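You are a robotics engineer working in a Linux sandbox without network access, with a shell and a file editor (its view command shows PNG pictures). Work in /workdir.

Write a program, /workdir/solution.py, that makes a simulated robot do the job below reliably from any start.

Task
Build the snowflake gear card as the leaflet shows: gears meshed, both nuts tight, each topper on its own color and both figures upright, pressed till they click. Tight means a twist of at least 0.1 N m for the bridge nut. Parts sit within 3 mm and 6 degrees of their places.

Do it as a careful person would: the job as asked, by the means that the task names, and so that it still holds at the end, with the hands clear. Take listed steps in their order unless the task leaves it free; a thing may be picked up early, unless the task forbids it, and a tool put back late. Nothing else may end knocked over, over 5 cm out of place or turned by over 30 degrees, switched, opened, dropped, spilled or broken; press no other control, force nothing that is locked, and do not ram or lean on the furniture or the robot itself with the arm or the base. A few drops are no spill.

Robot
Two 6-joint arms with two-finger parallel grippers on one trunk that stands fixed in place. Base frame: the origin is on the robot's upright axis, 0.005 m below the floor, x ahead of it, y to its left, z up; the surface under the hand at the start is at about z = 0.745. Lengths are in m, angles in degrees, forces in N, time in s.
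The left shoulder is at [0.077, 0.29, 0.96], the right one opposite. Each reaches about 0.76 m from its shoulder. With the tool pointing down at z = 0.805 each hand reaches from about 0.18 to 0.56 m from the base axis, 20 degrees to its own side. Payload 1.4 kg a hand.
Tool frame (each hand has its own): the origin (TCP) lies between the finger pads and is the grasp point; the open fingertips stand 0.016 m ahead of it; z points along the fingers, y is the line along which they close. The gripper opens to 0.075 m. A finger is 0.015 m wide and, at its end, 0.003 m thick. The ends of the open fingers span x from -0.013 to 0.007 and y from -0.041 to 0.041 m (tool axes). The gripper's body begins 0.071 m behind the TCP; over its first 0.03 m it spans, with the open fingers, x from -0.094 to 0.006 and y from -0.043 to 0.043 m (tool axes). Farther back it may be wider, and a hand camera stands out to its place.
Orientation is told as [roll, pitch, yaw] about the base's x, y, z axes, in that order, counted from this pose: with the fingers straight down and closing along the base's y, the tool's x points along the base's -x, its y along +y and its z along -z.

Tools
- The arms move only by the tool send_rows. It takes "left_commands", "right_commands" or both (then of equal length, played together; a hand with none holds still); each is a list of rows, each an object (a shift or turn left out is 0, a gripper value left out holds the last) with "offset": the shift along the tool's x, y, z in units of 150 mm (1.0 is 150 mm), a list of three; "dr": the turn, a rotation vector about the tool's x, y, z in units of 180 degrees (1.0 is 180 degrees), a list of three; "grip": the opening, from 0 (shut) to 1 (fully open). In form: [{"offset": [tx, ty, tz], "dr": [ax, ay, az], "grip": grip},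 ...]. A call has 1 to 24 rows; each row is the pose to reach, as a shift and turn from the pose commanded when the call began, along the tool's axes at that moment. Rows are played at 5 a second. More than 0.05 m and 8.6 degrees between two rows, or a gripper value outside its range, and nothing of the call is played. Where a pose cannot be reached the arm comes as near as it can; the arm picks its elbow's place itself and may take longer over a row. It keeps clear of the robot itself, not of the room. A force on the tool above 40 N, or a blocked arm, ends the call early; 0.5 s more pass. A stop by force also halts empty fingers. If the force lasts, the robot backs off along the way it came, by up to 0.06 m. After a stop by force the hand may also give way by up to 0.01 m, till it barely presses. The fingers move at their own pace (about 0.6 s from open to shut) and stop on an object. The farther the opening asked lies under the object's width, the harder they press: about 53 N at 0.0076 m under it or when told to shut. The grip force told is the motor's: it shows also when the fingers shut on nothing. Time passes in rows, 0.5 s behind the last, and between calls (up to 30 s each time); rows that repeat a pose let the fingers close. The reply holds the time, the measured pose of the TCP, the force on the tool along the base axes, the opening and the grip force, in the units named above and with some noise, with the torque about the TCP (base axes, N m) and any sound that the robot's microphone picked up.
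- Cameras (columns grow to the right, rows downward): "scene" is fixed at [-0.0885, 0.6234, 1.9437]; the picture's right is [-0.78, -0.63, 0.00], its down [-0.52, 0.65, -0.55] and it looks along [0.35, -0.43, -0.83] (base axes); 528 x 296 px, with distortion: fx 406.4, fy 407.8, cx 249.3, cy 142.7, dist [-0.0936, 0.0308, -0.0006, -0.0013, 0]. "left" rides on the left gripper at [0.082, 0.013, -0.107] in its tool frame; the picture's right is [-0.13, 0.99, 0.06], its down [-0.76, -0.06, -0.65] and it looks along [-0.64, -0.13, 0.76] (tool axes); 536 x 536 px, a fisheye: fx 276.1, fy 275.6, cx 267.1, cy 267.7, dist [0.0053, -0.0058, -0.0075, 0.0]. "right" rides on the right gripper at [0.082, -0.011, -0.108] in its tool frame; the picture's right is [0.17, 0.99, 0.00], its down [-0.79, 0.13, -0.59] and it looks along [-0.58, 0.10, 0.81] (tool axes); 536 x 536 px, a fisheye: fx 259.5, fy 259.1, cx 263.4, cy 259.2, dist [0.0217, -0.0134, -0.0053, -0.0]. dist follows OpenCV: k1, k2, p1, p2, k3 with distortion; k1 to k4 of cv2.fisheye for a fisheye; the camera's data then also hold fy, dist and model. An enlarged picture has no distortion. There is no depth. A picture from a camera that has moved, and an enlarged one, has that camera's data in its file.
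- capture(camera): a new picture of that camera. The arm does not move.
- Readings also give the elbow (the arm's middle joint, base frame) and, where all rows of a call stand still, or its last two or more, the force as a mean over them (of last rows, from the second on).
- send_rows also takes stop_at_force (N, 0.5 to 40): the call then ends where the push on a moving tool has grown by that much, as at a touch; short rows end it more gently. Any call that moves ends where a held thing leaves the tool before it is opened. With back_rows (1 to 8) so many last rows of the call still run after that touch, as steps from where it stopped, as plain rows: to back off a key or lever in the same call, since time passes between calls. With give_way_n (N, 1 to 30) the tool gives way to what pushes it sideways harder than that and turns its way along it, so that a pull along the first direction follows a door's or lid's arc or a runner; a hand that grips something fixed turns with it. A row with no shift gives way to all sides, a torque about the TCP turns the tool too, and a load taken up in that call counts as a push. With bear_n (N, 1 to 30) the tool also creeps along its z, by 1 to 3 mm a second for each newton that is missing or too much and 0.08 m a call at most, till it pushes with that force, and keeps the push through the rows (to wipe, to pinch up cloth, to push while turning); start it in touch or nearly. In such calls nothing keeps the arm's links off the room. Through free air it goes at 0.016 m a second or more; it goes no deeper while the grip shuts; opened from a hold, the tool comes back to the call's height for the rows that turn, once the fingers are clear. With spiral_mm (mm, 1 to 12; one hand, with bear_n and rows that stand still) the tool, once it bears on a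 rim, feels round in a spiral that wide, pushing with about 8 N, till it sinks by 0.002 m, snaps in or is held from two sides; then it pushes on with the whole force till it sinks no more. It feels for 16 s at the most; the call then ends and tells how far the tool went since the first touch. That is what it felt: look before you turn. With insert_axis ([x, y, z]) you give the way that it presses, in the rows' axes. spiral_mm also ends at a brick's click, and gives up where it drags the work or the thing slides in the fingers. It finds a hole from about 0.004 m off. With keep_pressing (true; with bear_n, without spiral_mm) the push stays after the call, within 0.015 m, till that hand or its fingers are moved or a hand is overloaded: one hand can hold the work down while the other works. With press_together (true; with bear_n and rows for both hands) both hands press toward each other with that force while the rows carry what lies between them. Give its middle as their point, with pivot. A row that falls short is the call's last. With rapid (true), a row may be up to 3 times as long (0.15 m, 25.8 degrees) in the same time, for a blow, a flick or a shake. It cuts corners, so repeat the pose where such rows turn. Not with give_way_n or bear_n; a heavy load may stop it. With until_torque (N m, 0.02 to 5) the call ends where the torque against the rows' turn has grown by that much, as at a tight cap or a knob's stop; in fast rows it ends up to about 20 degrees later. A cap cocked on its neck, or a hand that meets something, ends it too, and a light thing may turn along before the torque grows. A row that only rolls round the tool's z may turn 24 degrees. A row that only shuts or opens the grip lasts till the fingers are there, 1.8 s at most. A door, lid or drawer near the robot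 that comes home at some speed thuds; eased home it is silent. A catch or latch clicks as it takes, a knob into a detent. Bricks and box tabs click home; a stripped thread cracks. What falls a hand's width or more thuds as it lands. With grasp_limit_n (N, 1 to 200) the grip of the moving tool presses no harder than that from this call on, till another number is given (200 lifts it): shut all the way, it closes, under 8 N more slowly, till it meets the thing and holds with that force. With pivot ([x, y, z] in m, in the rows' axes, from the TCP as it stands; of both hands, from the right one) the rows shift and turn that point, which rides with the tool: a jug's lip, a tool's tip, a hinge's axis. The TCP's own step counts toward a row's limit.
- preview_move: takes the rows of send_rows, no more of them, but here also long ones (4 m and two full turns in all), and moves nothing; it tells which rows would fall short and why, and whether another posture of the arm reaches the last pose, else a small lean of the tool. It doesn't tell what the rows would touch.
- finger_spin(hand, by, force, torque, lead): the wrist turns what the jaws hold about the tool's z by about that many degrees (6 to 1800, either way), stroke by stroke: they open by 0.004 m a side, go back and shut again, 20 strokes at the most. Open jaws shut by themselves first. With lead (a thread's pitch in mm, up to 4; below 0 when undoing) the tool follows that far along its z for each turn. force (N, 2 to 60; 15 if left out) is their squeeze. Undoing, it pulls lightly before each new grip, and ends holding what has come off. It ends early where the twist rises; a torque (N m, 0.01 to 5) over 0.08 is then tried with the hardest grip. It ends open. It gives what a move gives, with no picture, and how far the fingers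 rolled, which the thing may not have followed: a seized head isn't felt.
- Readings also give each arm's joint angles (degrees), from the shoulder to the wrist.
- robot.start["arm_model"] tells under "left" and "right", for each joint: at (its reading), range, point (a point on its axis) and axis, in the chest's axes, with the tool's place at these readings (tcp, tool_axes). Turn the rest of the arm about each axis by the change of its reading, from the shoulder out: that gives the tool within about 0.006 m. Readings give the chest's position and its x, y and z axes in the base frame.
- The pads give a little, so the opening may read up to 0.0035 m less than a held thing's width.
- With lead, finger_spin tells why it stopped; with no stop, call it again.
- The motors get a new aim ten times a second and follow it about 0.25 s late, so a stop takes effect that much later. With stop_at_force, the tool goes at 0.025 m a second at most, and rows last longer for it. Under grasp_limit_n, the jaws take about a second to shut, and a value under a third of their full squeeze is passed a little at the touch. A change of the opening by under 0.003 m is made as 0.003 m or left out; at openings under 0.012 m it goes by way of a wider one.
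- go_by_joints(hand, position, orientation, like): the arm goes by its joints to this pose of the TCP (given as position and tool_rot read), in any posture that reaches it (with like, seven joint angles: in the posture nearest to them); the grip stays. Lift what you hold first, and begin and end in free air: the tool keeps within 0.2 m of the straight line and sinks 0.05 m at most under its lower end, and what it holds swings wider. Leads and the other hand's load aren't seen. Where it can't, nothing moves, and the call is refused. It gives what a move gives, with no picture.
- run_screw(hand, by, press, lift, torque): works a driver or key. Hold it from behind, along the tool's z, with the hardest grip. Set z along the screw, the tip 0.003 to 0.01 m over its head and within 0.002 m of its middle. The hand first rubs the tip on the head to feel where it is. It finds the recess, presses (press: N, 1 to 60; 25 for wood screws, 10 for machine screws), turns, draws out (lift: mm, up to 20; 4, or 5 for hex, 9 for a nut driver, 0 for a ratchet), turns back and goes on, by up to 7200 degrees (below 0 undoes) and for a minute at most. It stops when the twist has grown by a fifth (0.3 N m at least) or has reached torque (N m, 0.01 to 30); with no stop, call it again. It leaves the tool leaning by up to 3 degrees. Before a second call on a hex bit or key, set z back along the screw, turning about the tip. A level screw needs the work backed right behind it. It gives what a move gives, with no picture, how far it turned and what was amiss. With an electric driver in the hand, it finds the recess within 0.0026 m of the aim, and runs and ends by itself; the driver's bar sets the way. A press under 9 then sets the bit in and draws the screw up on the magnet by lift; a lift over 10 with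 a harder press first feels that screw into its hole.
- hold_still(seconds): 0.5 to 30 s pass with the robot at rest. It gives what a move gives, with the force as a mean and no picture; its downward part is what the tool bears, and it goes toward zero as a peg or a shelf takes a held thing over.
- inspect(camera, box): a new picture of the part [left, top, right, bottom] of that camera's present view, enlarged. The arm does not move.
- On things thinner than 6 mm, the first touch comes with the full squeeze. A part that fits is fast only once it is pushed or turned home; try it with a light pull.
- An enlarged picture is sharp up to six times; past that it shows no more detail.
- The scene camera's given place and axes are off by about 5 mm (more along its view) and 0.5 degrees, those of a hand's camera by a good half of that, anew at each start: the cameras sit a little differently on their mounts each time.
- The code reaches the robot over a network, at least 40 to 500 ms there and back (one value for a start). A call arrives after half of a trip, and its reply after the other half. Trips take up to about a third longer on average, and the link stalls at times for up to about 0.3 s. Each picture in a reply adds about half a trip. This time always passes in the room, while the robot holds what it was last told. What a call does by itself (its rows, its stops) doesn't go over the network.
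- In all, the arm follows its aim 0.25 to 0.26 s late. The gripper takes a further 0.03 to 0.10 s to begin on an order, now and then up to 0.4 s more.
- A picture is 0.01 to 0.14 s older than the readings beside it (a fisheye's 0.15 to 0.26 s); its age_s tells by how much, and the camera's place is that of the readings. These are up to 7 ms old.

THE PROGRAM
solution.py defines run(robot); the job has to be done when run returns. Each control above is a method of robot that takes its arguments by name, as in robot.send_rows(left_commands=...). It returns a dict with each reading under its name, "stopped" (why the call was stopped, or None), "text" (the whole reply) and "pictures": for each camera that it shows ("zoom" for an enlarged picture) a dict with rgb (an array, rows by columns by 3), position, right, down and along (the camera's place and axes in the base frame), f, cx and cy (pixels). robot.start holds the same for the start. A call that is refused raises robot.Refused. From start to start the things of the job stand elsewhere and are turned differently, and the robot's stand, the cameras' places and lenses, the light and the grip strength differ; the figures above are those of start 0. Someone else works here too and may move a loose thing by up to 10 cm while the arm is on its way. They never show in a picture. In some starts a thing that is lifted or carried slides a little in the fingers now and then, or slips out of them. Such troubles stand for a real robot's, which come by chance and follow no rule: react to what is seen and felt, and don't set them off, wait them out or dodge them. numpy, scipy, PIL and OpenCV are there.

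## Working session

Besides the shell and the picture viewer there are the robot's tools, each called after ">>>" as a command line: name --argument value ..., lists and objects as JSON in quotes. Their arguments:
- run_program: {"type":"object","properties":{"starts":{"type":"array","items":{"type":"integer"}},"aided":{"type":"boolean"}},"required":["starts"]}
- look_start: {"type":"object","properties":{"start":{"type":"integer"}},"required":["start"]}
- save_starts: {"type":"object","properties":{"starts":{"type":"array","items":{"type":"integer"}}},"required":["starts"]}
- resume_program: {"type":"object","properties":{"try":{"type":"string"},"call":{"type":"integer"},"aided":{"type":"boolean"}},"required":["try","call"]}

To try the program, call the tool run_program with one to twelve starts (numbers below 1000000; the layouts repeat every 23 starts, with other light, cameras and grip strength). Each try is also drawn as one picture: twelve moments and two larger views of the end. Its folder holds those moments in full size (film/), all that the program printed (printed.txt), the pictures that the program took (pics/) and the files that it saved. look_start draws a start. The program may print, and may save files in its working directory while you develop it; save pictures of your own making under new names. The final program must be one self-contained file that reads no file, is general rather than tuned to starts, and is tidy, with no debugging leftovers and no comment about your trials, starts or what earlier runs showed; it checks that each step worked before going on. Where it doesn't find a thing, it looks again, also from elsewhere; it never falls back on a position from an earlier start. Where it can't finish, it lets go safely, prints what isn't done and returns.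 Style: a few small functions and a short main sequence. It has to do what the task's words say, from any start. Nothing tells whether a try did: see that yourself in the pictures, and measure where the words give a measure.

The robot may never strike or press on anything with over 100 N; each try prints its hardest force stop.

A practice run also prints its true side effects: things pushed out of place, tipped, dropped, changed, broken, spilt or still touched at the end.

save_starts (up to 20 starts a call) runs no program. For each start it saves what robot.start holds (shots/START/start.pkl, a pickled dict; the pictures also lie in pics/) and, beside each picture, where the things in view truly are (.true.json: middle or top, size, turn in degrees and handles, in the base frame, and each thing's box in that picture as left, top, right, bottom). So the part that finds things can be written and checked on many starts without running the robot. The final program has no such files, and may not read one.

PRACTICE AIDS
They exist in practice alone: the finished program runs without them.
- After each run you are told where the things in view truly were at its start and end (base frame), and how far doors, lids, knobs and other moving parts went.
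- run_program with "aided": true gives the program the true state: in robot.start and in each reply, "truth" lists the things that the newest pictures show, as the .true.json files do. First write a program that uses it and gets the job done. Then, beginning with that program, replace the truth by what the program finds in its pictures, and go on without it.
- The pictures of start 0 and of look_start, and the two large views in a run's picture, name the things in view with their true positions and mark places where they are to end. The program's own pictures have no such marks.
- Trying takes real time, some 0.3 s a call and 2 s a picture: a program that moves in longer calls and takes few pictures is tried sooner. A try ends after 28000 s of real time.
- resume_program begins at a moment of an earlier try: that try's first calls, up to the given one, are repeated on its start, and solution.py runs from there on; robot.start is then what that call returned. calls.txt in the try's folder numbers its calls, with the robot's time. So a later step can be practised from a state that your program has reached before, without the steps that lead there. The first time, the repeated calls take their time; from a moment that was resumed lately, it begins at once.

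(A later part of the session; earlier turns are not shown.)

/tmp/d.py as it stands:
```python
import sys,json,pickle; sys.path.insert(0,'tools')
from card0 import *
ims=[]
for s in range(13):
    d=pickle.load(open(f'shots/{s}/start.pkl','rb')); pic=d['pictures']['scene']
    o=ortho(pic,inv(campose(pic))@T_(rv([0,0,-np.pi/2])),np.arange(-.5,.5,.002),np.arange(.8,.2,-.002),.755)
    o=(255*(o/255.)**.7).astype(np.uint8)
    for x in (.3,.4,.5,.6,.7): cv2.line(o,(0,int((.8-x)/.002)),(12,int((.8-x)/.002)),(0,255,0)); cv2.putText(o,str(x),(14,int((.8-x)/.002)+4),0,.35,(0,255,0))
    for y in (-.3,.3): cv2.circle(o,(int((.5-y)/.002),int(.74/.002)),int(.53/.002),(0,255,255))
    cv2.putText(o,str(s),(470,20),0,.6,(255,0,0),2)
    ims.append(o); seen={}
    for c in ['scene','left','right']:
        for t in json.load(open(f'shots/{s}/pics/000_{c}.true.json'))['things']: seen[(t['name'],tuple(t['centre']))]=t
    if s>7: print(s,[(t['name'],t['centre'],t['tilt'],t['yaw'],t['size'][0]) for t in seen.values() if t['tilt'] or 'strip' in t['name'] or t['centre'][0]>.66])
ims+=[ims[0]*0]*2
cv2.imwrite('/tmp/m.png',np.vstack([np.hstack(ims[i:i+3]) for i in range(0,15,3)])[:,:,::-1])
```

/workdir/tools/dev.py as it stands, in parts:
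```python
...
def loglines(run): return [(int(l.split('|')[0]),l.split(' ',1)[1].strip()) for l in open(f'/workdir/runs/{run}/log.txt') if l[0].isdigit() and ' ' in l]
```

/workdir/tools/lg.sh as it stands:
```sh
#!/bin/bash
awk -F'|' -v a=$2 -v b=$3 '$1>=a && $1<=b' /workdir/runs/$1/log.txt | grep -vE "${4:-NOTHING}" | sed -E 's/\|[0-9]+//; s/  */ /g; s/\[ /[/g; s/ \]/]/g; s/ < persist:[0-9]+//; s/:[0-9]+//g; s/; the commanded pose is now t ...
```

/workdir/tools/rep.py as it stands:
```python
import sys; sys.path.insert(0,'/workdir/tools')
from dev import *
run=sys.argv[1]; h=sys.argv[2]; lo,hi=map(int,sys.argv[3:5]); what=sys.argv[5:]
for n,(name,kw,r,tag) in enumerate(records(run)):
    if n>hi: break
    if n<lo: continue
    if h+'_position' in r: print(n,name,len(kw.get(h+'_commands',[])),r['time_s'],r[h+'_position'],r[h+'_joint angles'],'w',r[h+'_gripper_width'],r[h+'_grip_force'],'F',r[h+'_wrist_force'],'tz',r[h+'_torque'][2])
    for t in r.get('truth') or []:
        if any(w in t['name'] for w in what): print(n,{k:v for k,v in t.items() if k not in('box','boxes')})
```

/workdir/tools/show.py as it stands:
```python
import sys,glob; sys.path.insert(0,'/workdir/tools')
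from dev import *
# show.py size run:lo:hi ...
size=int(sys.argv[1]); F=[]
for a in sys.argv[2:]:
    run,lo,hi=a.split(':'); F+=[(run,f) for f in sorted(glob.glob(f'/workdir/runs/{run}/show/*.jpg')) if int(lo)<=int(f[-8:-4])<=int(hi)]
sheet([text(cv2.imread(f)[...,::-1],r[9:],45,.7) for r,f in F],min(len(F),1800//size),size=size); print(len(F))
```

```bash
cd /workdir && W=130 tools/lg.sh 033_start4 210 250 "card "; echo; W=130 tools/lg.sh 033_start24 758 815 "card " | head -40; python tools/show.py 300 033_start4:212:242 033_start24:770:800 033_start25:150:172 033_start25:386:420
```

```text
210 track 0.93 5 [7.61 1.41 -9.02] [0.43 0.15 0.06] tilt 0.8
210 WAY pink gear 31.1 inf
210 PICK pink gear None 31.1 left lean 44 roll -8 [732.83 321.55 747.45]
212 track 0.90 3 [-0.94 -0.41 1.13] [0.02 -0.3 0.22] tilt 0.8
214 lower 27 [1.19 0.37 2.18] bias [0. 0. 0.]
215 lower 27 [-1.86 -1.01 -2.28] bias [-0.71 -0.22 -1.31]
216 lower 27 [-0.68 -1.07 -1.39] bias [0.41 0.38 0.06]
217 lower 27 [-0.57 -0.56 -1.11] bias [0.82 1.02 0.89]
218 gripped 10.8 of 12.3 [0.45 -0.53 -1.16]
220 track 0.21 3 [-13.34 0.77 4.27] [2.86 2.38 -3.06] tilt 4.4
220 TROUBLE 0 look < lift < fetch < fit_part < fit_gear the part is not in the hand as it should be
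221 carry 1.0
224 track 0.24 3 [-2.9 7.42 3.43] [0.48 0.86 -1.99] tilt 1.1
225 lower 25 [-1.09 -1.83 3.15] bias [-0. -0. -2.]
227 track 0.94 3 [-0.27 -2.07 -0.06] [-0.53 -0.08 -2.95] tilt 0.7
240 track 0.96 3 [0.29 3.47 -3.14] [0.44 0.41 -0.4] tilt 0.1
240 WAY pink gear 2.7 inf
240 PICK pink gear None 2.7 right lean 25 roll 0 [400.63 -178.81 758.05]
242 track 0.97 3 [-0.07 0.3 0.41] [0.01 0.13 -0.04] tilt 0.0
244 lower 27 [-1.26 0.1 -1.61] bias [0. 0. 0.]
245 lower 27 [0.98 -1.22 -0.13] bias [0.76 -0.06 0.96]
246 gripped 10.8 of 12.3 [1.01 -1.36 -0.14]
248 track 0.92 3 [1.16 -0.73 0.31] [0.12 -0.24 0.04] tilt 0.2
248 seen [125.86 -135.02 24.41] [-0.12 -0.55 -142.4]
248 carry 0.8

758 track 0.92 3 [-0.05 -0.02 0.11] [-0.42 -0.07 0.06] tilt 0.8
758 seen [2. -3. 10.48] [-0.73 -0.47 0.21]
759 at [-1.01 0.57 5.58] 0.02
760 press 8 False
762 at [-3.41 2.76 6.61] -0.03
763 press 8 False
764 press 15 False
765 press 22 False
769 track 0.92 3 [-0.21 -0.08 0.17] [-1.13 -0.51 0.22] tilt 0.8
769 seen [-0.53 1.03 14.25] [-0.76 -0.17 0.39]
770 at [0.97 1.19 5.06] 0.03
771 press 8 False
773 at [-5.58 4.99 6.17] -0.05
774 press 8 False
775 press 15 False
776 press 22 False
777 press 29 False
781 track 0.20 3 [-2.17 -0.25 -2.55] [-5.64 -2.65 9.04] tilt 5.9
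781 TROUBLE 0 look < slide_on < fit_part the part is not in the hand as it should be
782 carry 0.4
784 track 0.14 3 [-0.75 -4.07 2.27] [7.84 -0.17 -0.23] tilt 7.8
785 lower 25 [0.14 0.03 0.14] bias [-0. -0. -2.]
787 track 0.95 3 [-2.7 -1.53 0.49] [0.03 -0.49 16.9] tilt 0.5
799 track 0.97 3 [0.18 -1.49 1.15] [-0.38 -0.24 0.07] tilt 0.9
799 WAY gingerbread man 1.3 inf
799 PICK gingerbread man None 1.3 right lean 20 roll 0 [457.45 -264.53 751.87]
801 track 0.96 3 [-1.21 0.39 -1.1] [0.07 0.4 0.01] tilt 0.6
803 lower 16 [0.07 -0.02 -0.31] bias [0. 0. 0.]
804 gripped 27.0 of 28.6 [0.18 0.08 -1.38]
806 track 0.94 3 [0.79 0.87 0.06] [0.31 -0.03 -0.16] tilt 0.4
806 seen [323.88 28.03 24.92] [-0.34 -0.34 17.36]
806 carry 1.0
809 track 0.81 5 [0.13 0.04 -0.1] [0.03 0.09 0.07] tilt 0.5
809 seen [1.47 1.84 26.94] [0.31 0.2 0.01]
812 track 0.92 3 [0.02 -0.02 -0.02] [-0.02 -0.08 -0.05] tilt 0.2
812 seen [1.73 0.18 10.75] [-0.17 -0.2 -0.17]
813 at [-0.37 0.82 5.75] -0.04
814 press 8 False
19
```

View /tmp/m.png

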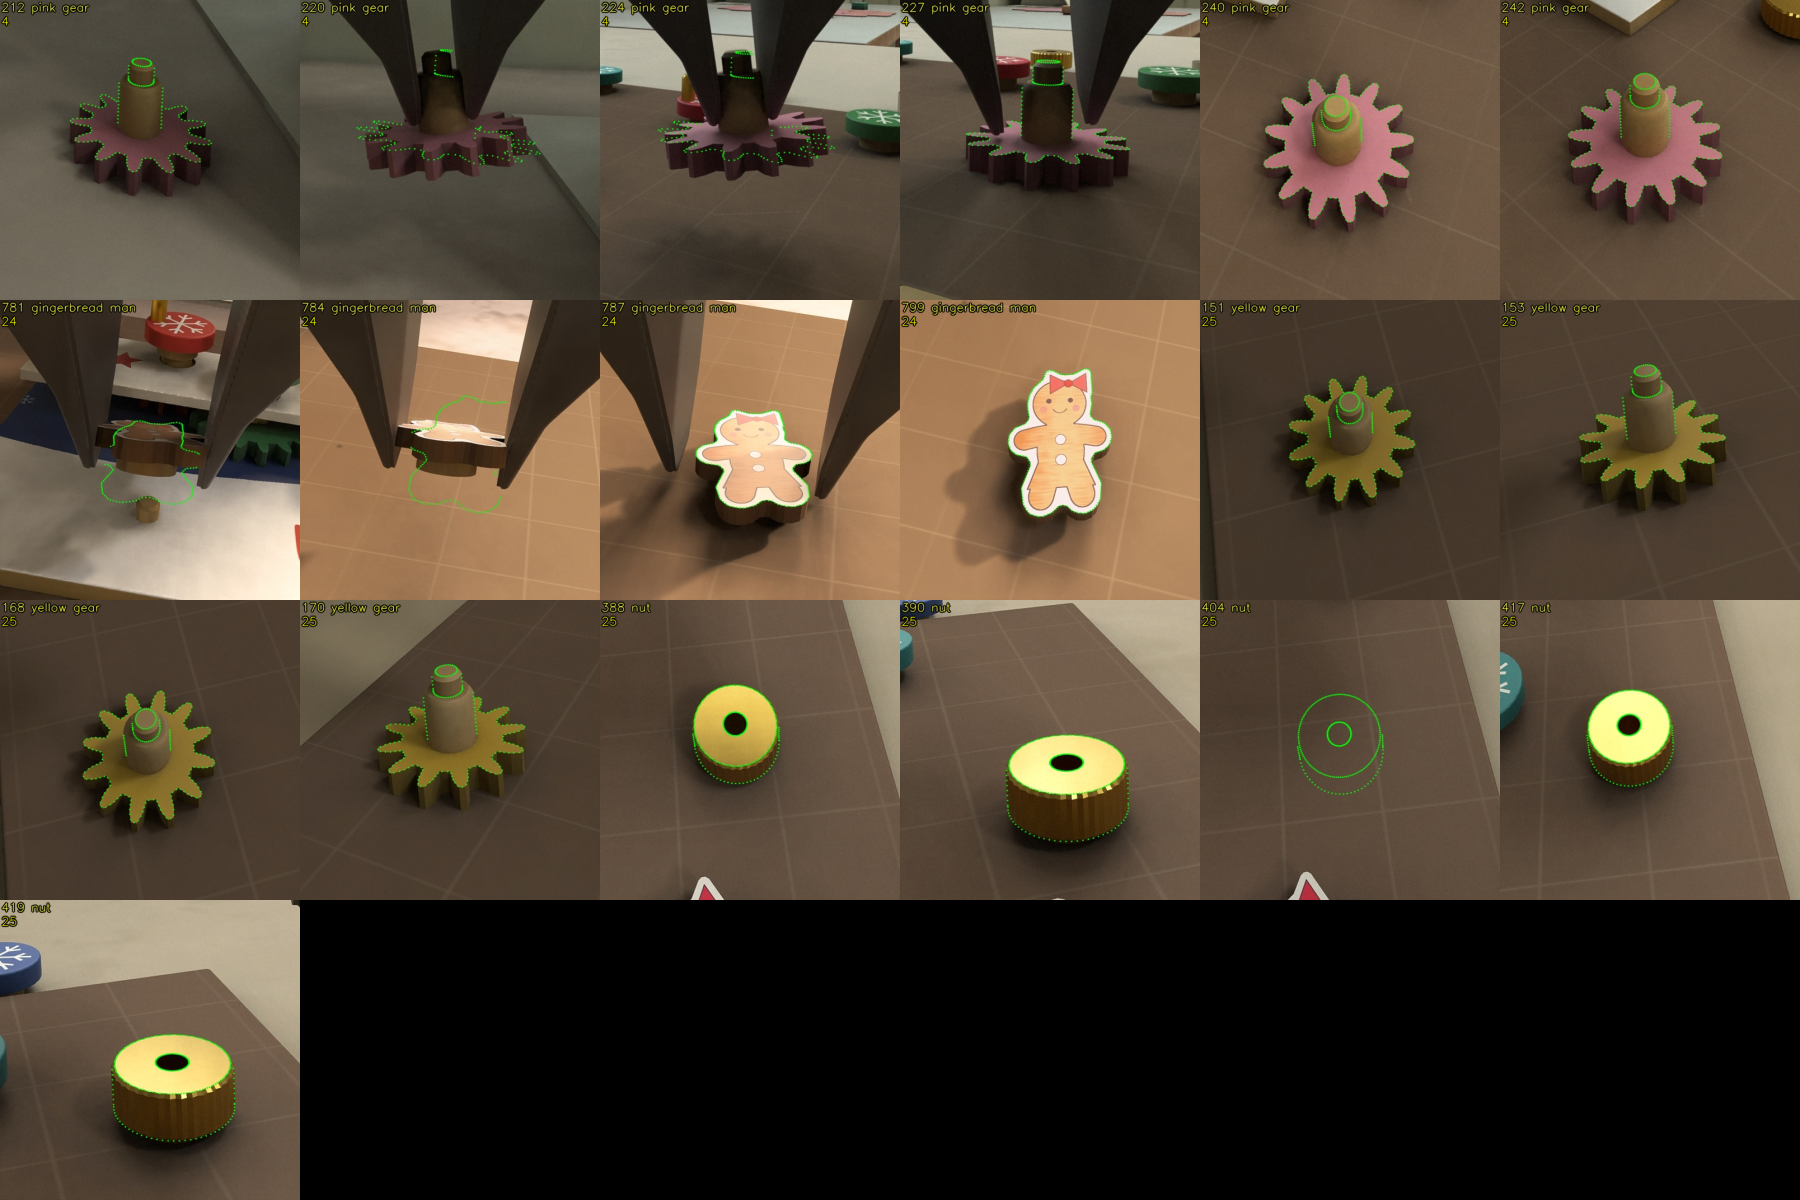

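```bash
cd /workdir && python tools/rep.py 033_start25 right 388 394 "bridge nut" | cut -c1-190;  python tools/rep.py 033_start25 right 417 417 "bridge nut" | cut -c1-190; tools/lg.sh 033_start25 424 427; python tools/rep.py 033_start25 left 152 158 | cut -c1-190; cat > /tmp/h3.py <<'E'
import sys,re,collections; sys.path.insert(0,'/workdir/tools')
from dev import *
F=collections.defaultdict(list); A=collections.defaultdict(list); G=collections.defaultdict(list)
num=lambda l:list(map(float,re.findall(r'-?\d+\.\d*',l)))
for run in sorted(glob.glob(f'runs/{sys.argv[1]}_start*')):
    run=run[5:]; step=None
    for n,l in loglines(run):
        if l.startswith('=== STEP'): step=l.split(' cpu')[0].split()[-1]
        if l.startswith('FREE True'): F[step].append(num(l)+[int(run[9:])])
        if l.startswith('FREE False'): print(run,n,step,l)
        if l.startswith('ON after'): A[step].append(l.split()[2]+{'rubbed':'r','True':'c','False':''}[l.split()[3]])
for k in F:
    f=np.array(F[k]); print(k,'mean',f[:,:6].mean(0),'sd',f[:,:6].std(0),sorted(collections.Counter(A[k]).items()))
    if k in('man','mug'): print('  yaw',f[:,5],A[k])
E
python /tmp/h3.py 033
```

```text
388 {'name': 'bridge nut', 'centre': [0.561, -0.336, 0.759], 'size': [0.022, 0.022, 0.011], 'yaw': -58.0, 'tilt': 0, 'foot_top_z': [0.754, 0.765]}
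389 send_rows 11 831.2 [0.5609, -0.3383, 0.8171] [-3.8, 34.4, 0.0, 108.3, -7.1, 93.7, 7.8] w 0.057 0.1 F [-3.5, 0.9, 3.0] tz -0.03
389 {'name': 'bridge nut', 'centre': [0.561, -0.336, 0.759], 'size': [0.022, 0.022, 0.011], 'yaw': -58.0, 'tilt': 0, 'foot_top_z': [0.754, 0.765]}
390 {'name': 'bridge nut', 'centre': [0.561, -0.336, 0.759], 'size': [0.022, 0.022, 0.011], 'yaw': -58.0, 'tilt': 0, 'foot_top_z': [0.754, 0.765]}
391 send_rows 5 834.4 [0.555, -0.338, 0.7993] [-4.0, 36.3, 0.0, 109.3, -8.6, 93.3, 7.7] w 0.0366 0.0 F [-0.9, 0.2, 2.0] tz -0.11
391 {'name': 'bridge nut', 'centre': [0.618, -0.339, 0.759], 'size': [0.022, 0.022, 0.011], 'yaw': -57.0, 'tilt': 0, 'foot_top_z': [0.754, 0.765]}
392 send_rows 10 837.2 [0.5545, -0.3385, 0.7809] [-4.0, 39.0, 0.0, 109.7, -11.6, 93.2, 7.5] w 0.0366 0.0 F [-0.1, 0.8, 1.0] tz -0.04
392 {'name': 'bridge nut', 'centre': [0.622, -0.339, 0.759], 'size': [0.022, 0.022, 0.011], 'yaw': -56.0, 'tilt': 0, 'foot_top_z': [0.754, 0.765]}
393 send_rows 1 838.4 [0.554, -0.3386, 0.7798] [-4.0, 39.2, 0.0, 109.7, -11.5, 93.2, 7.6] w 0.0 38.6 F [0.1, 1.4, 2.8] tz -0.01
393 {'name': 'bridge nut', 'centre': [0.622, -0.339, 0.759], 'size': [0.022, 0.022, 0.011], 'yaw': -56.0, 'tilt': 0, 'foot_top_z': [0.754, 0.765]}
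394 send_rows 0 839.4 [0.554, -0.3386, 0.7797] [-4.0, 39.2, 0.0, 109.7, -11.5, 93.2, 7.6] w 0.0 38.3 F [0.2, 0.0, 1.1] tz -0.03
394 {'name': 'bridge nut', 'centre': [0.622, -0.339, 0.759], 'size': [0.022, 0.022, 0.011], 'yaw': -56.0, 'tilt': 0, 'foot_top_z': [0.754, 0.765]}
417 {'name': 'bridge nut', 'centre': [0.622, -0.339, 0.759], 'size': [0.022, 0.022, 0.011], 'yaw': -56.0, 'tilt': 0, 'foot_top_z': [0.754, 0.765]}
417 {'name': 'bridge nut', 'centre': [0.433, -0.373, 0.759], 'size': [0.022, 0.022, 0.011], 'yaw': -47.0, 'tilt': 0, 'foot_top_z': [0.754, 0.765]}
424 gripped 20.4 of 22.3 [0.81 0.18 0.16]
426 track 0.92 3 [0.41 0.57 1.2] [-0.34 -0.32 0.] tilt 0.8
426 seen [442.5 31.09 8.21] [-0.78 -1.15 86.58]
426 carry 3.1
152 send_rows 9 331.1 [0.4162, 0.2927, 0.8158] [0.4, 13.2, 0.0, 135.1, -1.8, 86.7, -5.7] w 0.0466 0.0 F [2.7, -0.5, -0.5] tz 0.04
154 send_rows 5 333.5 [0.4137, 0.2907, 0.7961] [0.6, 16.7, 0.0, 136.4, -5.9, 86.6, -5.7] w 0.0266 0.1 F [1.3, 0.6, 1.9] tz 0.04
155 send_rows 13 336.9 [0.4121, 0.2906, 0.7708] [0.7, 21.6, 0.0, 138.0, -12.4, 86.7, -5.7] w 0.0266 0.1 F [0.2, 0.2, 2.2] tz 0.03
156 send_rows 14 338.7 [0.4147, 0.2895, 0.7996] [0.9, 16.0, 0.0, 136.4, -5.8, 86.7, -5.7] w 0.017 0.0 F [0.2, 0.6, 0.2] tz 0.01
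157 go_by_joints 0 339.8 [0.4147, 0.2895, 0.7997] [0.9, 16.0, 0.0, 136.4, -5.8, 86.7, -5.7] w 0.017 0.1 F [0.9, -0.3, -0.2] tz 0.02
158 go_by_joints 0 340.8 [0.4147, 0.2897, 0.7997] [0.8, 16.0, 0.0, 136.4, -5.8, 86.7, -5.7] w 0.017 0.0 F [-0.7, 0.3, -0.2] tz -0.04
033_start30 1011 mug FREE False [-0.87  2.7   2.07] [ 0.46  0.4  -0.02]
gear mean [ 0.08  0.13  0.22  0.01 -0.1  -0.03] sd [0.25 0.25 0.18 0.07 0.09 0.14] [('0', 62), ('1', 7), ('2', 3)]
spacer mean [ 0.07  0.08  0.42 -0.07 -0.13 -0.01] sd [0.42 0.35 0.37 0.17 0.14 0.26] [('0', 7), ('0r', 2), ('1', 6), ('2', 5), ('3', 3), ('5', 1)]
strip mean [ 0.54  0.03 -0.04  0.2   0.09  0.02] sd [0.36 0.35 0.57 0.61 0.28 0.09] [('0', 4), ('0r', 3), ('1', 3), ('1r', 1)]
nut mean [-0.06  0.3   6.65  0.01  0.04 -0.14] sd [0.3  0.24 0.81 0.16 0.28 0.36] [('0', 11), ('0r', 8), ('1', 2), ('3', 1)]
topper mean [0. 0. 0. 0. 0. 0.] sd [0. 0. 0. 0. 0. 0.] [('0', 58), ('0r', 3), ('1', 3), ('1r', 1)]
man mean [0. 0. 0. 0. 0. 0.] sd [0. 0. 0. 0. 0. 0.] [('0', 6), ('0r', 1), ('1', 2), ('3', 1)]
  yaw [-0. -0. -0. -0. -0. -0. -0.  0.  0. -0.] ['3', '0r', '1', '1', '0', '0', '0', '0', '0', '0']
mug mean [0. 0. 0. 0. 0. 0.] sd [0. 0. 0. 0. 0. 0.] [('0', 4), ('0r', 1), ('1', 2), ('1r', 1), ('2', 1), ('3r', 1)]
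  yaw [ 0. -0. -0.  0. -0. -0. -0.  0.  0.] ['0', '0', '2', '1', '1', '0', '3r', '0', '0r', '1r']
```

```bash
cd /workdir && wc -l src/*.py && cat src/a_core.py src/b_vision.py
```

```text
  301 src/a_core.py
  208 src/b_vision.py
  239 src/c_kit.py
   52 src/d_calib.py
  222 src/e_bench.py
  124 src/f_plan.py
  356 src/g_handle.py
   96 src/h_main.py
 1598 total
"""Builds the snowflake gear card.

Robot poses are in millimetres and radians. The kit is described in its own units (the card is
220 units long); how many millimetres a unit has is measured at the start.
"""
import contextlib
import functools
import itertools
import re

import cv2
import numpy as np
from numpy.linalg import inv, norm
from scipy import fft, ndimage, optimize
from scipy.spatial import KDTree
from scipy.spatial.transform import Rotation

DEG = np.pi / 180
X, Y, Z = np.eye(3)


class Trouble(Exception):
    """A step did not work out."""


class Stopped(Trouble):
    """The robot ended a move early."""


# ---------------------------------------------------------------- geometry

def frame(shift=(0, 0, 0), turn=(0, 0, 0)):
    pose = np.eye(4)
    pose[:3, :3] = cv2.Rodrigues(np.array(turn, float))[0]
    pose[:3, 3] = shift
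    return pose


def apply(pose, points):
    return np.asarray(points, float) @ pose[:3, :3].T + pose[:3, 3]


def apply_each(poses, points):
    return points @ np.swapaxes(poses[..., :3, :3], -1, -2) + poses[..., None, :3, 3]


def rotvec(pose):
    return Rotation.from_matrix(pose[:3, :3]).as_rotvec()


def yaw(pose):
    return np.arctan2(pose[1, 0] - pose[0, 1], pose[0, 0] + pose[1, 1])


def tilt(pose):
    return np.arccos(min(1, pose[2, 2]))


def wrap(angle, period=2 * np.pi):
    return (angle + period / 2) % period - period / 2


def between(a, b, share):
    """The pose that share of the straight way from a to b."""
    step = inv(a) @ b
    return a @ frame(step[:3, 3] * share, rotvec(step) * share)


def raised(pose, height):
    return frame(Z * height) @ pose


def hand_pose(point, heading, lean, roll=0):
    """The camera looks along heading; the fingers lean that way by lean, and sideways by roll."""
    return frame(point, Z * heading) @ frame(turn=X * roll) @ frame(turn=Y * (np.pi - lean))


# ---------------------------------------------------------------- arms

LINKS = [((0, 0, 0), Z), ((20, 0, 0), Y), ((0, 0, 264), Y), ((245, 0, 60), Y), ((0, 0, -73.9), X), ((0, 0, 0), Z)]
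TOOL = frame((-44.5, 0, -166.4), Y * np.pi)
JOINT_RANGE = np.array([[-140, -85, -66, -175, -85, -116], [140, 110, 83, -3, 85, 116]]) * DEG
MID_POSTURE = np.array([0, 18, 18, -36, 0, 0]) * DEG
STIFFNESS = np.array([80, 80, 80, 10, 10, 10]) * 1e3      # N mm per radian
FRICTION = np.array([.19, .98, .46, .43, .3, .26]) * DEG  # how far a joint trails its command
SAG = np.array([0, .19, .06, .06, 0, 0]) * DEG


class Arm:
    """One arm. `q` are the joints as read, `aim` as commanded; `pose` is where the hand truly is."""

    def __init__(self, robot, name):
        self.robot, self.name, self.partner = robot, name, None
        self.side = 1 if name == "left" else -1
        self.shoulder = np.array([60, 300 * self.side, 960.])
        self.errors = np.zeros((3, 6))                    # per joint: offset, flex, backlash
        self.slack, self.drift, self.fade = np.zeros(6), np.zeros(3), 50
        self.strain, self.clicked = 0, False
        self.q = self.aim = self.joints(self.read_pose(robot.start))
        self.read(robot.start)
        self.mount = self.told_mount = inv(self.read_pose(robot.start)) @ camera_pose(robot.start["pictures"][name])

    def chain(self, q, jacobian=True):
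        """The hand's pose, and the Jacobian, at joints q."""
        pose, points, axes = frame(self.shoulder), [], []
        for (shift, axis), angle in zip(LINKS, q):
            pose = pose @ frame(shift, axis * angle)
            points.append(pose[:3, 3])
            axes.append(pose[:3, :3] @ axis)
        pose = pose @ TOOL
        return (pose, np.c_[np.cross(axes, pose[:3, 3] - points), axes].T) if jacobian else pose

    def joints(self, poses):
        """The joints that give a pose, or each of many; NaN beyond the arm's length."""
        wrist = np.moveaxis(poses @ inv(TOOL), (-2, -1), (0, 1))
        x, y, z = (wrist[n, 3] - self.shoulder[n] for n in range(3))
        swing = np.arctan2(y, x)
        outward = wrist[0] * np.cos(swing) + wrist[1] * np.sin(swing)
        across = wrist[1] * np.cos(swing) - wrist[0] * np.sin(swing)
        pitch = np.arctan2(outward[2], wrist[2, 2])
        out, up = np.hypot(x, y) - 20 + 73.9 * np.sin(pitch), z + 73.9 * np.cos(pitch)
        fore = np.hypot(245, 60)
        cosine = (out ** 2 + up ** 2 - 264 ** 2 - fore ** 2) / (2 * 264 * fore)
        bend = np.arccos(np.where(abs(cosine) < 1, cosine, np.nan))
        lift = np.arctan2(out, up) - np.arctan2(fore * np.sin(bend), 264 + fore * cosine)
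        elbow = bend - np.arctan2(245, 60)
        return np.stack([swing, lift, elbow, pitch - lift - elbow, -np.arcsin(np.clip(across[2], -1, 1)),
                         np.arctan2(across[0], across[1])], -1)

    def error_terms(self, q, slack):
        """What each joint's offset, flex under the hand's weight and backlash are multiplied by."""
        pose, jacobian = self.chain(q)
        lever = -jacobian.T @ np.r_[Z, np.cross(pose[:3, :3] @ (-40, 0, -120), Z)] / 500
        return np.array([np.ones(6), lever, slack])

    def drift_at(self, q):
        """The hand lies a fixed way from where its joints put it, but less so as the elbow straightens."""
        outward = abs(self.drift[0] * np.cos(q[..., :1]) + self.drift[1] * np.sin(q[..., :1])) + 1e-6
        return self.drift * np.minimum(1, self.fade * np.sin((q[..., 2:3] + 1.33) / 2) / outward)

    def true_pose(self, q, terms=None):
        terms = self.error_terms(q, self.slack) if terms is None else terms
        return frame(self.drift_at(q)) @ self.chain(q + (self.errors * terms).sum(0), False)

    @property
    def pose(self):
        return self.true_pose(self.q)

    def readings(self, poses, error):
        drift, moved = self.drift, poses.copy()
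        for _ in range(8):
            moved[..., :3, 3] = poses[..., :3, 3] - drift
            q = self.joints(moved) - error
            drift, before = self.drift_at(q), drift
            if not (abs(drift - before) > .02).any():
                break
        return q

    def solve_roughly(self, poses):
        return self.readings(poses, (self.errors * self.error_terms(MID_POSTURE, np.zeros(6))).sum(0))

    def solve(self, pose):
        """The joint readings at which the hand is truly at a pose."""
        q = self.solve_roughly(pose)
        return self.readings(pose, (self.errors * self.error_terms(q, self.slack)).sum(0)) if np.isfinite(q).all() else q

    def margin(self, poses):
        """How far the joints stay from their limits at each pose; negative where it is out of reach."""
        q = self.solve_roughly(poses)
        return np.nan_to_num(np.minimum(q - JOINT_RANGE[0], JOINT_RANGE[1] - q).min(-1), nan=-1)

    def read_pose(self, reply):
        turn = Rotation.from_euler("xyz", reply[self.name + "_tool_rot"], degrees=True).as_rotvec()
        return frame(np.multiply(reply[self.name + "_position"], 1000), turn) @ frame(turn=Y * np.pi)

    def note(self, pose):
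        q = self.joints(pose)
        self.q, self.slack = q, np.clip(self.slack + (q - self.q) / (.2 * DEG), -1, 1)

    def read(self, reply):
        self.note(self.read_pose(reply))
        self.width, self.twist = reply[self.name + "_gripper_width"] * 1000, reply[self.name + "_torque"][2]
        return reply

    def call(self, control, **arguments):
        try:
            reply = getattr(self.robot, control)(**arguments)
        except self.robot.Refused as refusal:
            raise Trouble(refusal) from None
        self.clicked |= bool(re.search("^heard.*(snap|click)", reply["text"], re.MULTILINE))
        return reply

    def resync(self, aim):
        """Commands an absolute pose, so that the commanded pose is known again."""
        pose, self.aim, self.strain = self.chain(aim, False), self.q, 0
        angles = Rotation.from_matrix((pose @ frame(turn=Y * np.pi))[:3, :3]).as_euler("xyz", degrees=True)
        with contextlib.suppress(Trouble):
            self.read(self.call("go_by_joints", hand=self.name, position=(pose[:3, 3] / 1000).tolist(), orientation=angles.tolist()))
            self.aim = aim

    def divide(self, a, b, rapid):
        """The rows that lead from one aim to the next."""
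        size = np.max(norm((self.chain(a)[1] @ (b - a)).reshape(2, 3), axis=1) / (40, .14))
        return np.linspace(a, b, int(size / (3 if rapid else 1)) + 2)[1:]

    def play(self, aims, opening=None, **options):
        """Commands the joint aims, five a second."""
        if not np.isfinite(aims).all():
            raise Trouble("out of reach")
        aims = [step for a, b in zip([self.aim] + aims, aims) for step in self.divide(a, b, "rapid" in options)]
        grip = {} if opening is None else {"grip": float(np.clip(opening / 75, 0, 1))}
        for first in range(0, len(aims), 24):
            batch, origin = aims[first:first + 24], inv(self.chain(self.aim, False))
            steps = [origin @ self.chain(aim, False) for aim in batch]
            rows = [{"offset": (s[:3, 3] / 150).round(9).tolist(), "dr": (rotvec(s) / np.pi).round(9).tolist(), **grip}
                    for s in steps]
            reply = self.read(self.call("send_rows", **{self.name + "_commands": rows}, **options))
            self.aim = batch[-1]
            if reply["stopped"] or "out of reach" in reply["text"]:
                self.partner.read(reply)
                for arm in (self.partner, self):
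                    arm.resync(arm.q)
                raise Stopped(reply["stopped"]) if reply["stopped"] else Trouble("out of reach")

    def grip(self, opening):
        with contextlib.suppress(Trouble):
            return self.play([self.aim], opening)
        self.play([self.aim], opening)

    def press(self, force):
        """Pushes straight down with a force (N) on what the hand touches."""
        before, self.strain = self.strain, -force * self.chain(self.q)[1][2] / STIFFNESS
        self.play([self.aim + (self.strain - before) * share for share in (.25, .5, .75, 1, 1)])

    def relax(self):
        if np.any(self.strain):
            self.press(0)

    def follow(self, path, **options):
        """Runs through joint readings, leading each joint by its friction."""
        aims, last, lead, self.strain = [], self.q, np.zeros(6), 0
        for q in path:
            lead, last = np.clip(lead + (q - last) / (.03 * DEG), -1, 1), q
            aims.append(q + lead * FRICTION - SAG)
        TRACK(self, path, lead)
        self.play(aims + aims[-1:], **options)
        TRACK(self)

    def swing(self, pose, dodge=lambda pose: pose, **options):
        """Goes to a pose, all joints together; dodge shifts each pose on the way out of harm."""
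        q = self.solve(pose)
        if not np.isfinite(q).all():
            raise Trouble("out of reach")
        way = [self.true_pose(self.q + (q - self.q) * s) for s in np.linspace(0, 1, 30)]
        way = np.vstack([self.q, np.clip([self.solve(dodge(step)) for step in way], *JOINT_RANGE), q])
        way = way[np.isfinite(way).all(1)]
        speeds = np.array([self.chain(a)[1] @ (b - a) for a, b in zip(way, way[1:])])
        rows = np.r_[0, np.cumsum(np.maximum(norm(speeds[:, :3], axis=1) / 20, norm(speeds[:, 3:], axis=1) / (4 * DEG)))]
        times = eased(int(rows[-1]) + 2) * rows[-1]
        self.follow(np.transpose([np.interp(times, rows, joint) for joint in way.T]), **options)

    def glide(self, pose, pace=8, **options):
        """Goes to a pose along a straight line, by about pace mm a row."""
        here = self.pose
        step = inv(here) @ pose
        count = int(max(norm(step[:3, 3]) / pace, norm(rotvec(step)) / (4 * DEG))) + 2
        shift = self.q - self.solve(here)
        self.follow([self.solve(between(here, pose, s)) + shift for s in eased(count)], **options)

    def lift(self, height):
        self.glide(raised(self.pose, height))

    def lower(self, pose, height, bias=(0, 0, 0), **options):
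        """Comes straight down to a pose from that height, aiming off by bias. Returns by how much it missed."""
        heights = height * np.r_[1, 1, 1 - eased(int(height / 3) + 2)]
        self.follow([self.solve(frame(Z * step + bias) @ pose) for step in heights], **options)
        LOG("   lower %.0f" % height, (self.pose - pose)[:3, 3], "bias", np.array(bias))
        return (self.pose - pose)[:3, 3]

    def shot(self, picture):
        self.note(camera_pose(picture) @ inv(self.told_mount))
        return Shot(picture, self)

    def look(self):
        return self.shot(self.call("capture", camera=self.name)["pictures"][self.name])

    def zoom(self, point, radius):
        """An enlarged picture of what lies within radius of a point."""
        lens = Shot(self.robot.start["pictures"][self.name], self)
        centre = apply(inv(lens.pose), point)
        pixels = lens.project(centre + radius * np.array([X, -X, Y, -Y]))
        half = np.clip(np.ptp(pixels, axis=0).max() / 2, 45, 200)
        middle = np.clip(pixels.mean(0), half, np.array(lens.rgb.shape[1::-1]) - half - 1)
        box = np.r_[middle - half, middle + half].astype(int).tolist()
        return self.shot(self.call("inspect", camera=self.name, box=box)["pictures"]["zoom"])


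def eased(count):
    return (1 - np.cos(np.arange(1, count + 1) * np.pi / count)) / 2


# ---------------------------------------------------------------- pictures

PLATE_FRONT, PLATE_TOP = 166, 862
FINGER = np.array([(7, -.5, 15), (-3, -.5, 15), (7, 3, 15), (-3, 3, 15), (7, 23, -53), (7, 0, -70),
                   (-60, 0, -60), (-60, 12, -60)])


def camera_pose(picture):
    axes = np.array([picture["right"], picture["down"], picture["along"]]).T
    return frame(np.multiply(picture["position"], 1000), Rotation.from_matrix(axes).as_rotvec())


def past_plate(points, eye):
    """Which lines of sight pass in front of the robot's mounting plate."""
    share = np.clip((PLATE_TOP - points[..., 2]) / (eye[..., 2] - points[..., 2]), 0, 1)
    return points[..., 0] + (eye[..., 0] - points[..., 0]) * share > PLATE_FRONT + 2


class Shot:
    """A picture from a hand camera, with the arm's state when it was taken."""

    def __init__(self, picture, arm):
        self.arm, self.q, self.width = arm, arm.q, arm.width
        self.terms = arm.error_terms(arm.q, arm.slack)
        self.rgb = picture["rgb"]
        self.focal = np.array([picture["f"], picture.get("fy", picture["f"])])
        self.centre = np.array([picture["cx"], picture["cy"]])
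        self.bend = np.r_[picture["dist"][::-1], 1] if picture.get("model") == "fisheye" else None
        self.clear = None

    @property
    def pose(self):
        return self.arm.true_pose(self.q, self.terms) @ self.arm.mount

    def project(self, points):
        """Pixels of points given in the camera's frame."""
        if self.bend is None:
            return points[..., :2] / np.maximum(points[..., 2:], 1) * self.focal + self.centre
        off_axis = norm(points[..., :2], axis=-1, keepdims=True) + 1e-9
        angle = np.minimum(np.arctan2(off_axis, points[..., 2:]), 1.4)
        return points[..., :2] / off_axis * angle * np.polyval(self.bend, angle ** 2) * self.focal + self.centre

    def shows(self, points):
        """Which points (camera's frame) lie in the picture and not behind the robot's own parts."""
        if self.clear is None:
            self.clear = self.unhidden()
        pixels, camera = np.clip(self.project(points), 0, np.array(self.clear.shape[::-1]) - 1).round().astype(int), self.pose
        return (self.clear[pixels[..., 1], pixels[..., 0]] > 0) & past_plate(apply(camera, points), camera[:3, 3])

    def unhidden(self):
        clear = np.zeros(self.rgb.shape[:2], np.uint8)
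        clear[1:-1, 1:-1] = 1
        if self.bend is not None:
            rows, columns = np.indices(clear.shape)
            clear[np.hypot(columns - self.centre[0], rows - self.centre[1]) > 1.06 * self.focal[0]] = 0
        solids = [(FINGER + Y * self.width / 2) * (1, side, 1) for side in (1, -1)]
        for solid in solids + [list(itertools.product((7, -94), (55, -55), (-66, -160)))]:
            pixels = self.project(apply(inv(self.arm.mount), solid))
            cv2.fillConvexPoly(clear, cv2.convexHull(pixels.astype(np.int32)), 0)
        return cv2.erode(clear, np.ones((7, 7), np.uint8))

    def colours(self, pixels):
        return cv2.remap(self.rgb, pixels.astype(np.float32), None, cv2.INTER_CUBIC,
                         borderMode=cv2.BORDER_REPLICATE).astype(np.float32)

    def flattened(self, plane, xs, ys):
        """The picture laid onto a plane (a pose in the camera's frame), and where that is seen."""
        points = apply(plane, np.stack(np.meshgrid(xs, ys, 0), -1)[:, :, 0])
        return self.colours(self.project(points)), self.shows(points)


# ---------------------------------------------------------------- edge models
# An edge sample is a row of: point, direction along the edge, and the way the colour changes across
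# it from its left to its right as the camera sees it (zero where any change will do).

ANY, DARKER, LIGHTER = (0, 0, 0), (-.5, -1, -.25), (.5, 1, .25)


def polyline(corners, z=0, change=ANY, step=1.0, closed=True):
    corners = np.c_[corners.real, corners.imag] if np.iscomplexobj(corners) else np.array(corners, float)
    if corners.shape[1] == 2:
        corners = np.c_[corners, np.full(len(corners), z)]
    samples = []
    for a, b in list(zip(corners, np.roll(corners, -1, 0)))[:None if closed else -1]:
        count = max(1, round(norm(b - a) / step))
        samples += [np.r_[a + (b - a) * (n + .5) / count, (b - a) / norm(b - a), change] for n in range(count)]
    return np.array(samples)


def rectangle(x, y, *style):
    return polyline([(-x, -y), (x, -y), (x, y), (-x, y)], *style)


def circle(radius, z, change=ANY, centre=(0, 0), step=1.0):
    angles = np.linspace(0, 2 * np.pi, int(2 * np.pi * radius / step), endpoint=False)
    c, s, zero = np.cos(angles), np.sin(angles), 0 * angles
    return np.c_[centre[0] + radius * c, centre[1] + radius * s, zero + z, -s, c, zero, np.tile(change, (len(c), 1))]


def flanks(post, eye):
    """The two upright outlines of a cylinder (x, y, radius, foot, top) seen from eye."""
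    x, y, radius, foot, top = post
    toward = np.arctan2(eye[1] - y, eye[0] - x)
    spread = np.arccos(min(1, radius / np.hypot(eye[0] - x, eye[1] - y)))
    return np.array([(x + radius * np.cos(a), y + radius * np.sin(a), z, 0, 0, 1, *ANY)
                     for a in (toward - spread, toward + spread) for z in np.arange(foot + .5, top, .8)]).reshape(-1, 9)


def behind(points, posts, eye):
    """Which points the cylinders hide from eye."""
    hidden = np.zeros(len(points), bool)
    ray = eye - points
    for x, y, radius, foot, top in posts:
        low, high = ((level - points[:, 2]) / np.maximum(ray[:, 2], 1e-6) for level in (foot, top))
        offset = points[:, :2] - (x, y)
        nearest = np.clip(-(offset * ray[:, :2]).sum(1) / (ray[:, :2] ** 2).sum(1), np.maximum(low, 0), high)
        hidden |= (high > 1e-4) & (norm(offset + nearest[:, None] * ray[:, :2], axis=1) < radius - .05)
    return hidden


class Shape:
    """Edge samples, cylinders whose outlines count as edges too, and cylinders that only hide."""

    def __init__(self, edges, posts=(), covers=()):
        self.edges, self.posts, self.covers = np.vstack(edges), list(posts), list(covers)

    def seen_from(self, eye):
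        samples = np.vstack([self.edges] + [flanks(post, eye) for post in self.posts])
        return samples[~behind(samples[:, :3], self.posts + self.covers, eye)]


def find_edges(shot, pose, samples, reach):
    """Searches across each sample, up to reach pixels.

    Returns the edge's pixel, its normal, its strength, and how much it brightens along the normal (-1 to 1).
    """
    pixels = shot.project(apply(pose, samples[:, :3]))
    along = shot.project(apply(pose, samples[:, :3] + .01 * samples[:, 3:6])) - pixels
    normals = along[:, ::-1] * (-1, 1) / (norm(along, axis=1, keepdims=True) + 1e-12)
    steps = np.arange(-reach - 3, reach + 3.1, .5)
    profile = shot.colours(pixels[:, None] + steps[:, None] * normals[:, None])
    slope = ndimage.gaussian_filter1d(profile, 1.8, axis=1, order=1)
    change, rows = samples[:, None, 6:], np.arange(len(samples))
    response = np.where(change.any(2), (slope * change).sum(2), norm(slope, axis=2))
    peaks = np.maximum(response, 0) * (response == ndimage.maximum_filter1d(response, 3, axis=1))
    best = np.argmax((np.sqrt(peaks) * np.exp(-(steps / reach) ** 2 / 2))[:, 5:-5], 1) + 5
    a, b, c = (response[rows, best + n] for n in (-1, 0, 1))
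    found = steps[best] + np.clip((a - c) / (a - 2 * b + c - 1e-9), -1, 1) / 4
    before, after = (profile[rows, best + n].mean(1) + 10 for n in (-5, 5))
    edge = pixels + found[:, None] * normals
    a, b, c, d = (shot.colours((edge + i * normals + j * normals[:, ::-1] * (1, -1))[None])[0] for i in (-1, 1) for j in (-1, 1))
    aligned = norm(a - b + c - d, axis=1) < (.45 + .05 * reach) * norm(a + b - c - d, axis=1)
    return edge, normals, peaks[rows, best] * aligned, (after - before) / (after + before)


def fit(shot, shape, pose, unit, reaches, spread=(50, 50, 50, 1, 1, 1), own_hand=False):
    """Moves a shape's pose (in the camera's frame) onto the picture's edges.

    spread tells how far the pose given may be off along and about its own axes. Bright areas bleed into
    dark ones; by how much is fitted too. Returns the pose and the share of the edges in view that were met.
    """
    first, size, bleed = pose, np.diag([unit, unit, unit, 1]), 0
    prior, sharp = 1 / np.square([*spread, .5]), .5 if shot.bend is not None else 1.
    for reach in reaches:
        samples = shape.seen_from(inv(pose)[:3, 3] / unit)
        samples = samples[shot.shows(apply(pose @ size, samples[:, :3])) | own_hand]
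        if len(samples) < 20:
            return first, 0
        edge, normals, strength, rise = find_edges(shot, pose @ size, samples, reach)
        points = samples[:, :3] * unit

        def misses(shift=0):
            return ((shot.project(apply(pose, points + shift)) - edge) * normals).sum(1) - (bleed + .3) * rise

        pull = np.stack([misses(.01 * axis) - misses() for axis in (X, Y, Z)], 1) / .01
        jacobian = np.c_[pull, np.cross(points, pull), -rise]
        for width in (reach, reach / 2, max(reach / 4, sharp)):
            miss, moved = misses(), inv(first) @ pose
            weight = np.clip(strength / 4, 0, 1) / (1 + (miss / width) ** 2) ** 2 / (sharp + reach / 4) ** 2
            step = np.linalg.solve(jacobian.T * weight @ jacobian + np.diag(prior),
                                   -jacobian.T @ (weight * miss) - prior * np.r_[moved[:3, 3], rotvec(moved), bleed])
            pose, bleed = pose @ frame(step[:3], step[3:6]), bleed + step[6]
    return pose, np.mean((np.abs(misses()) < sharp) & (strength > 1))


def edge_field(shot, plane, unit, half):
    """The picture's edges on a plane, one cell a unit, as complex numbers of twice their angle."""
    spots = (np.arange(-2 * half, 2 * half) - .5) / 2 * unit
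    flat, seen = shot.flattened(inv(shot.pose) @ plane, spots, spots)
    flat = cv2.GaussianBlur(np.log(flat + 25), None, .8)
    slope = cv2.Sobel(flat, -1, 1, 0) + 1j * cv2.Sobel(flat, -1, 0, 1)
    energy = (abs(slope) ** 2).sum(2)
    field = -(slope ** 2).sum(2) / (energy + .02 + 6 * np.median(np.r_[energy[seen], 0])) * seen
    return field.reshape(2 * half, 2, 2 * half, 2).mean((1, 3)).astype(np.complex64)


def matches(field, edges, span):
    """How well edges on a plane match an edge field at each cell, and at which angle within the span."""
    spectrum, scores = fft.fft2(field), []
    angles = span * np.linspace(-.5, .5, int(span * norm(edges[:, :2], axis=1).mean() / 1.3) + 1, endpoint=False)
    for angle in angles:
        spots, along = ((edges[:, n] + 1j * edges[:, n + 1]) * np.exp(1j * angle) for n in (0, 3))
        pattern = np.zeros_like(field)
        np.add.at(pattern, (spots.imag.round().astype(int), spots.real.round().astype(int)), along ** 2 / len(edges))
        scores.append(fft.ifft2(spectrum * fft.fft2(pattern).conj()).real)
    return np.max(scores, 0), angles[np.argmax(scores, 0)]
```

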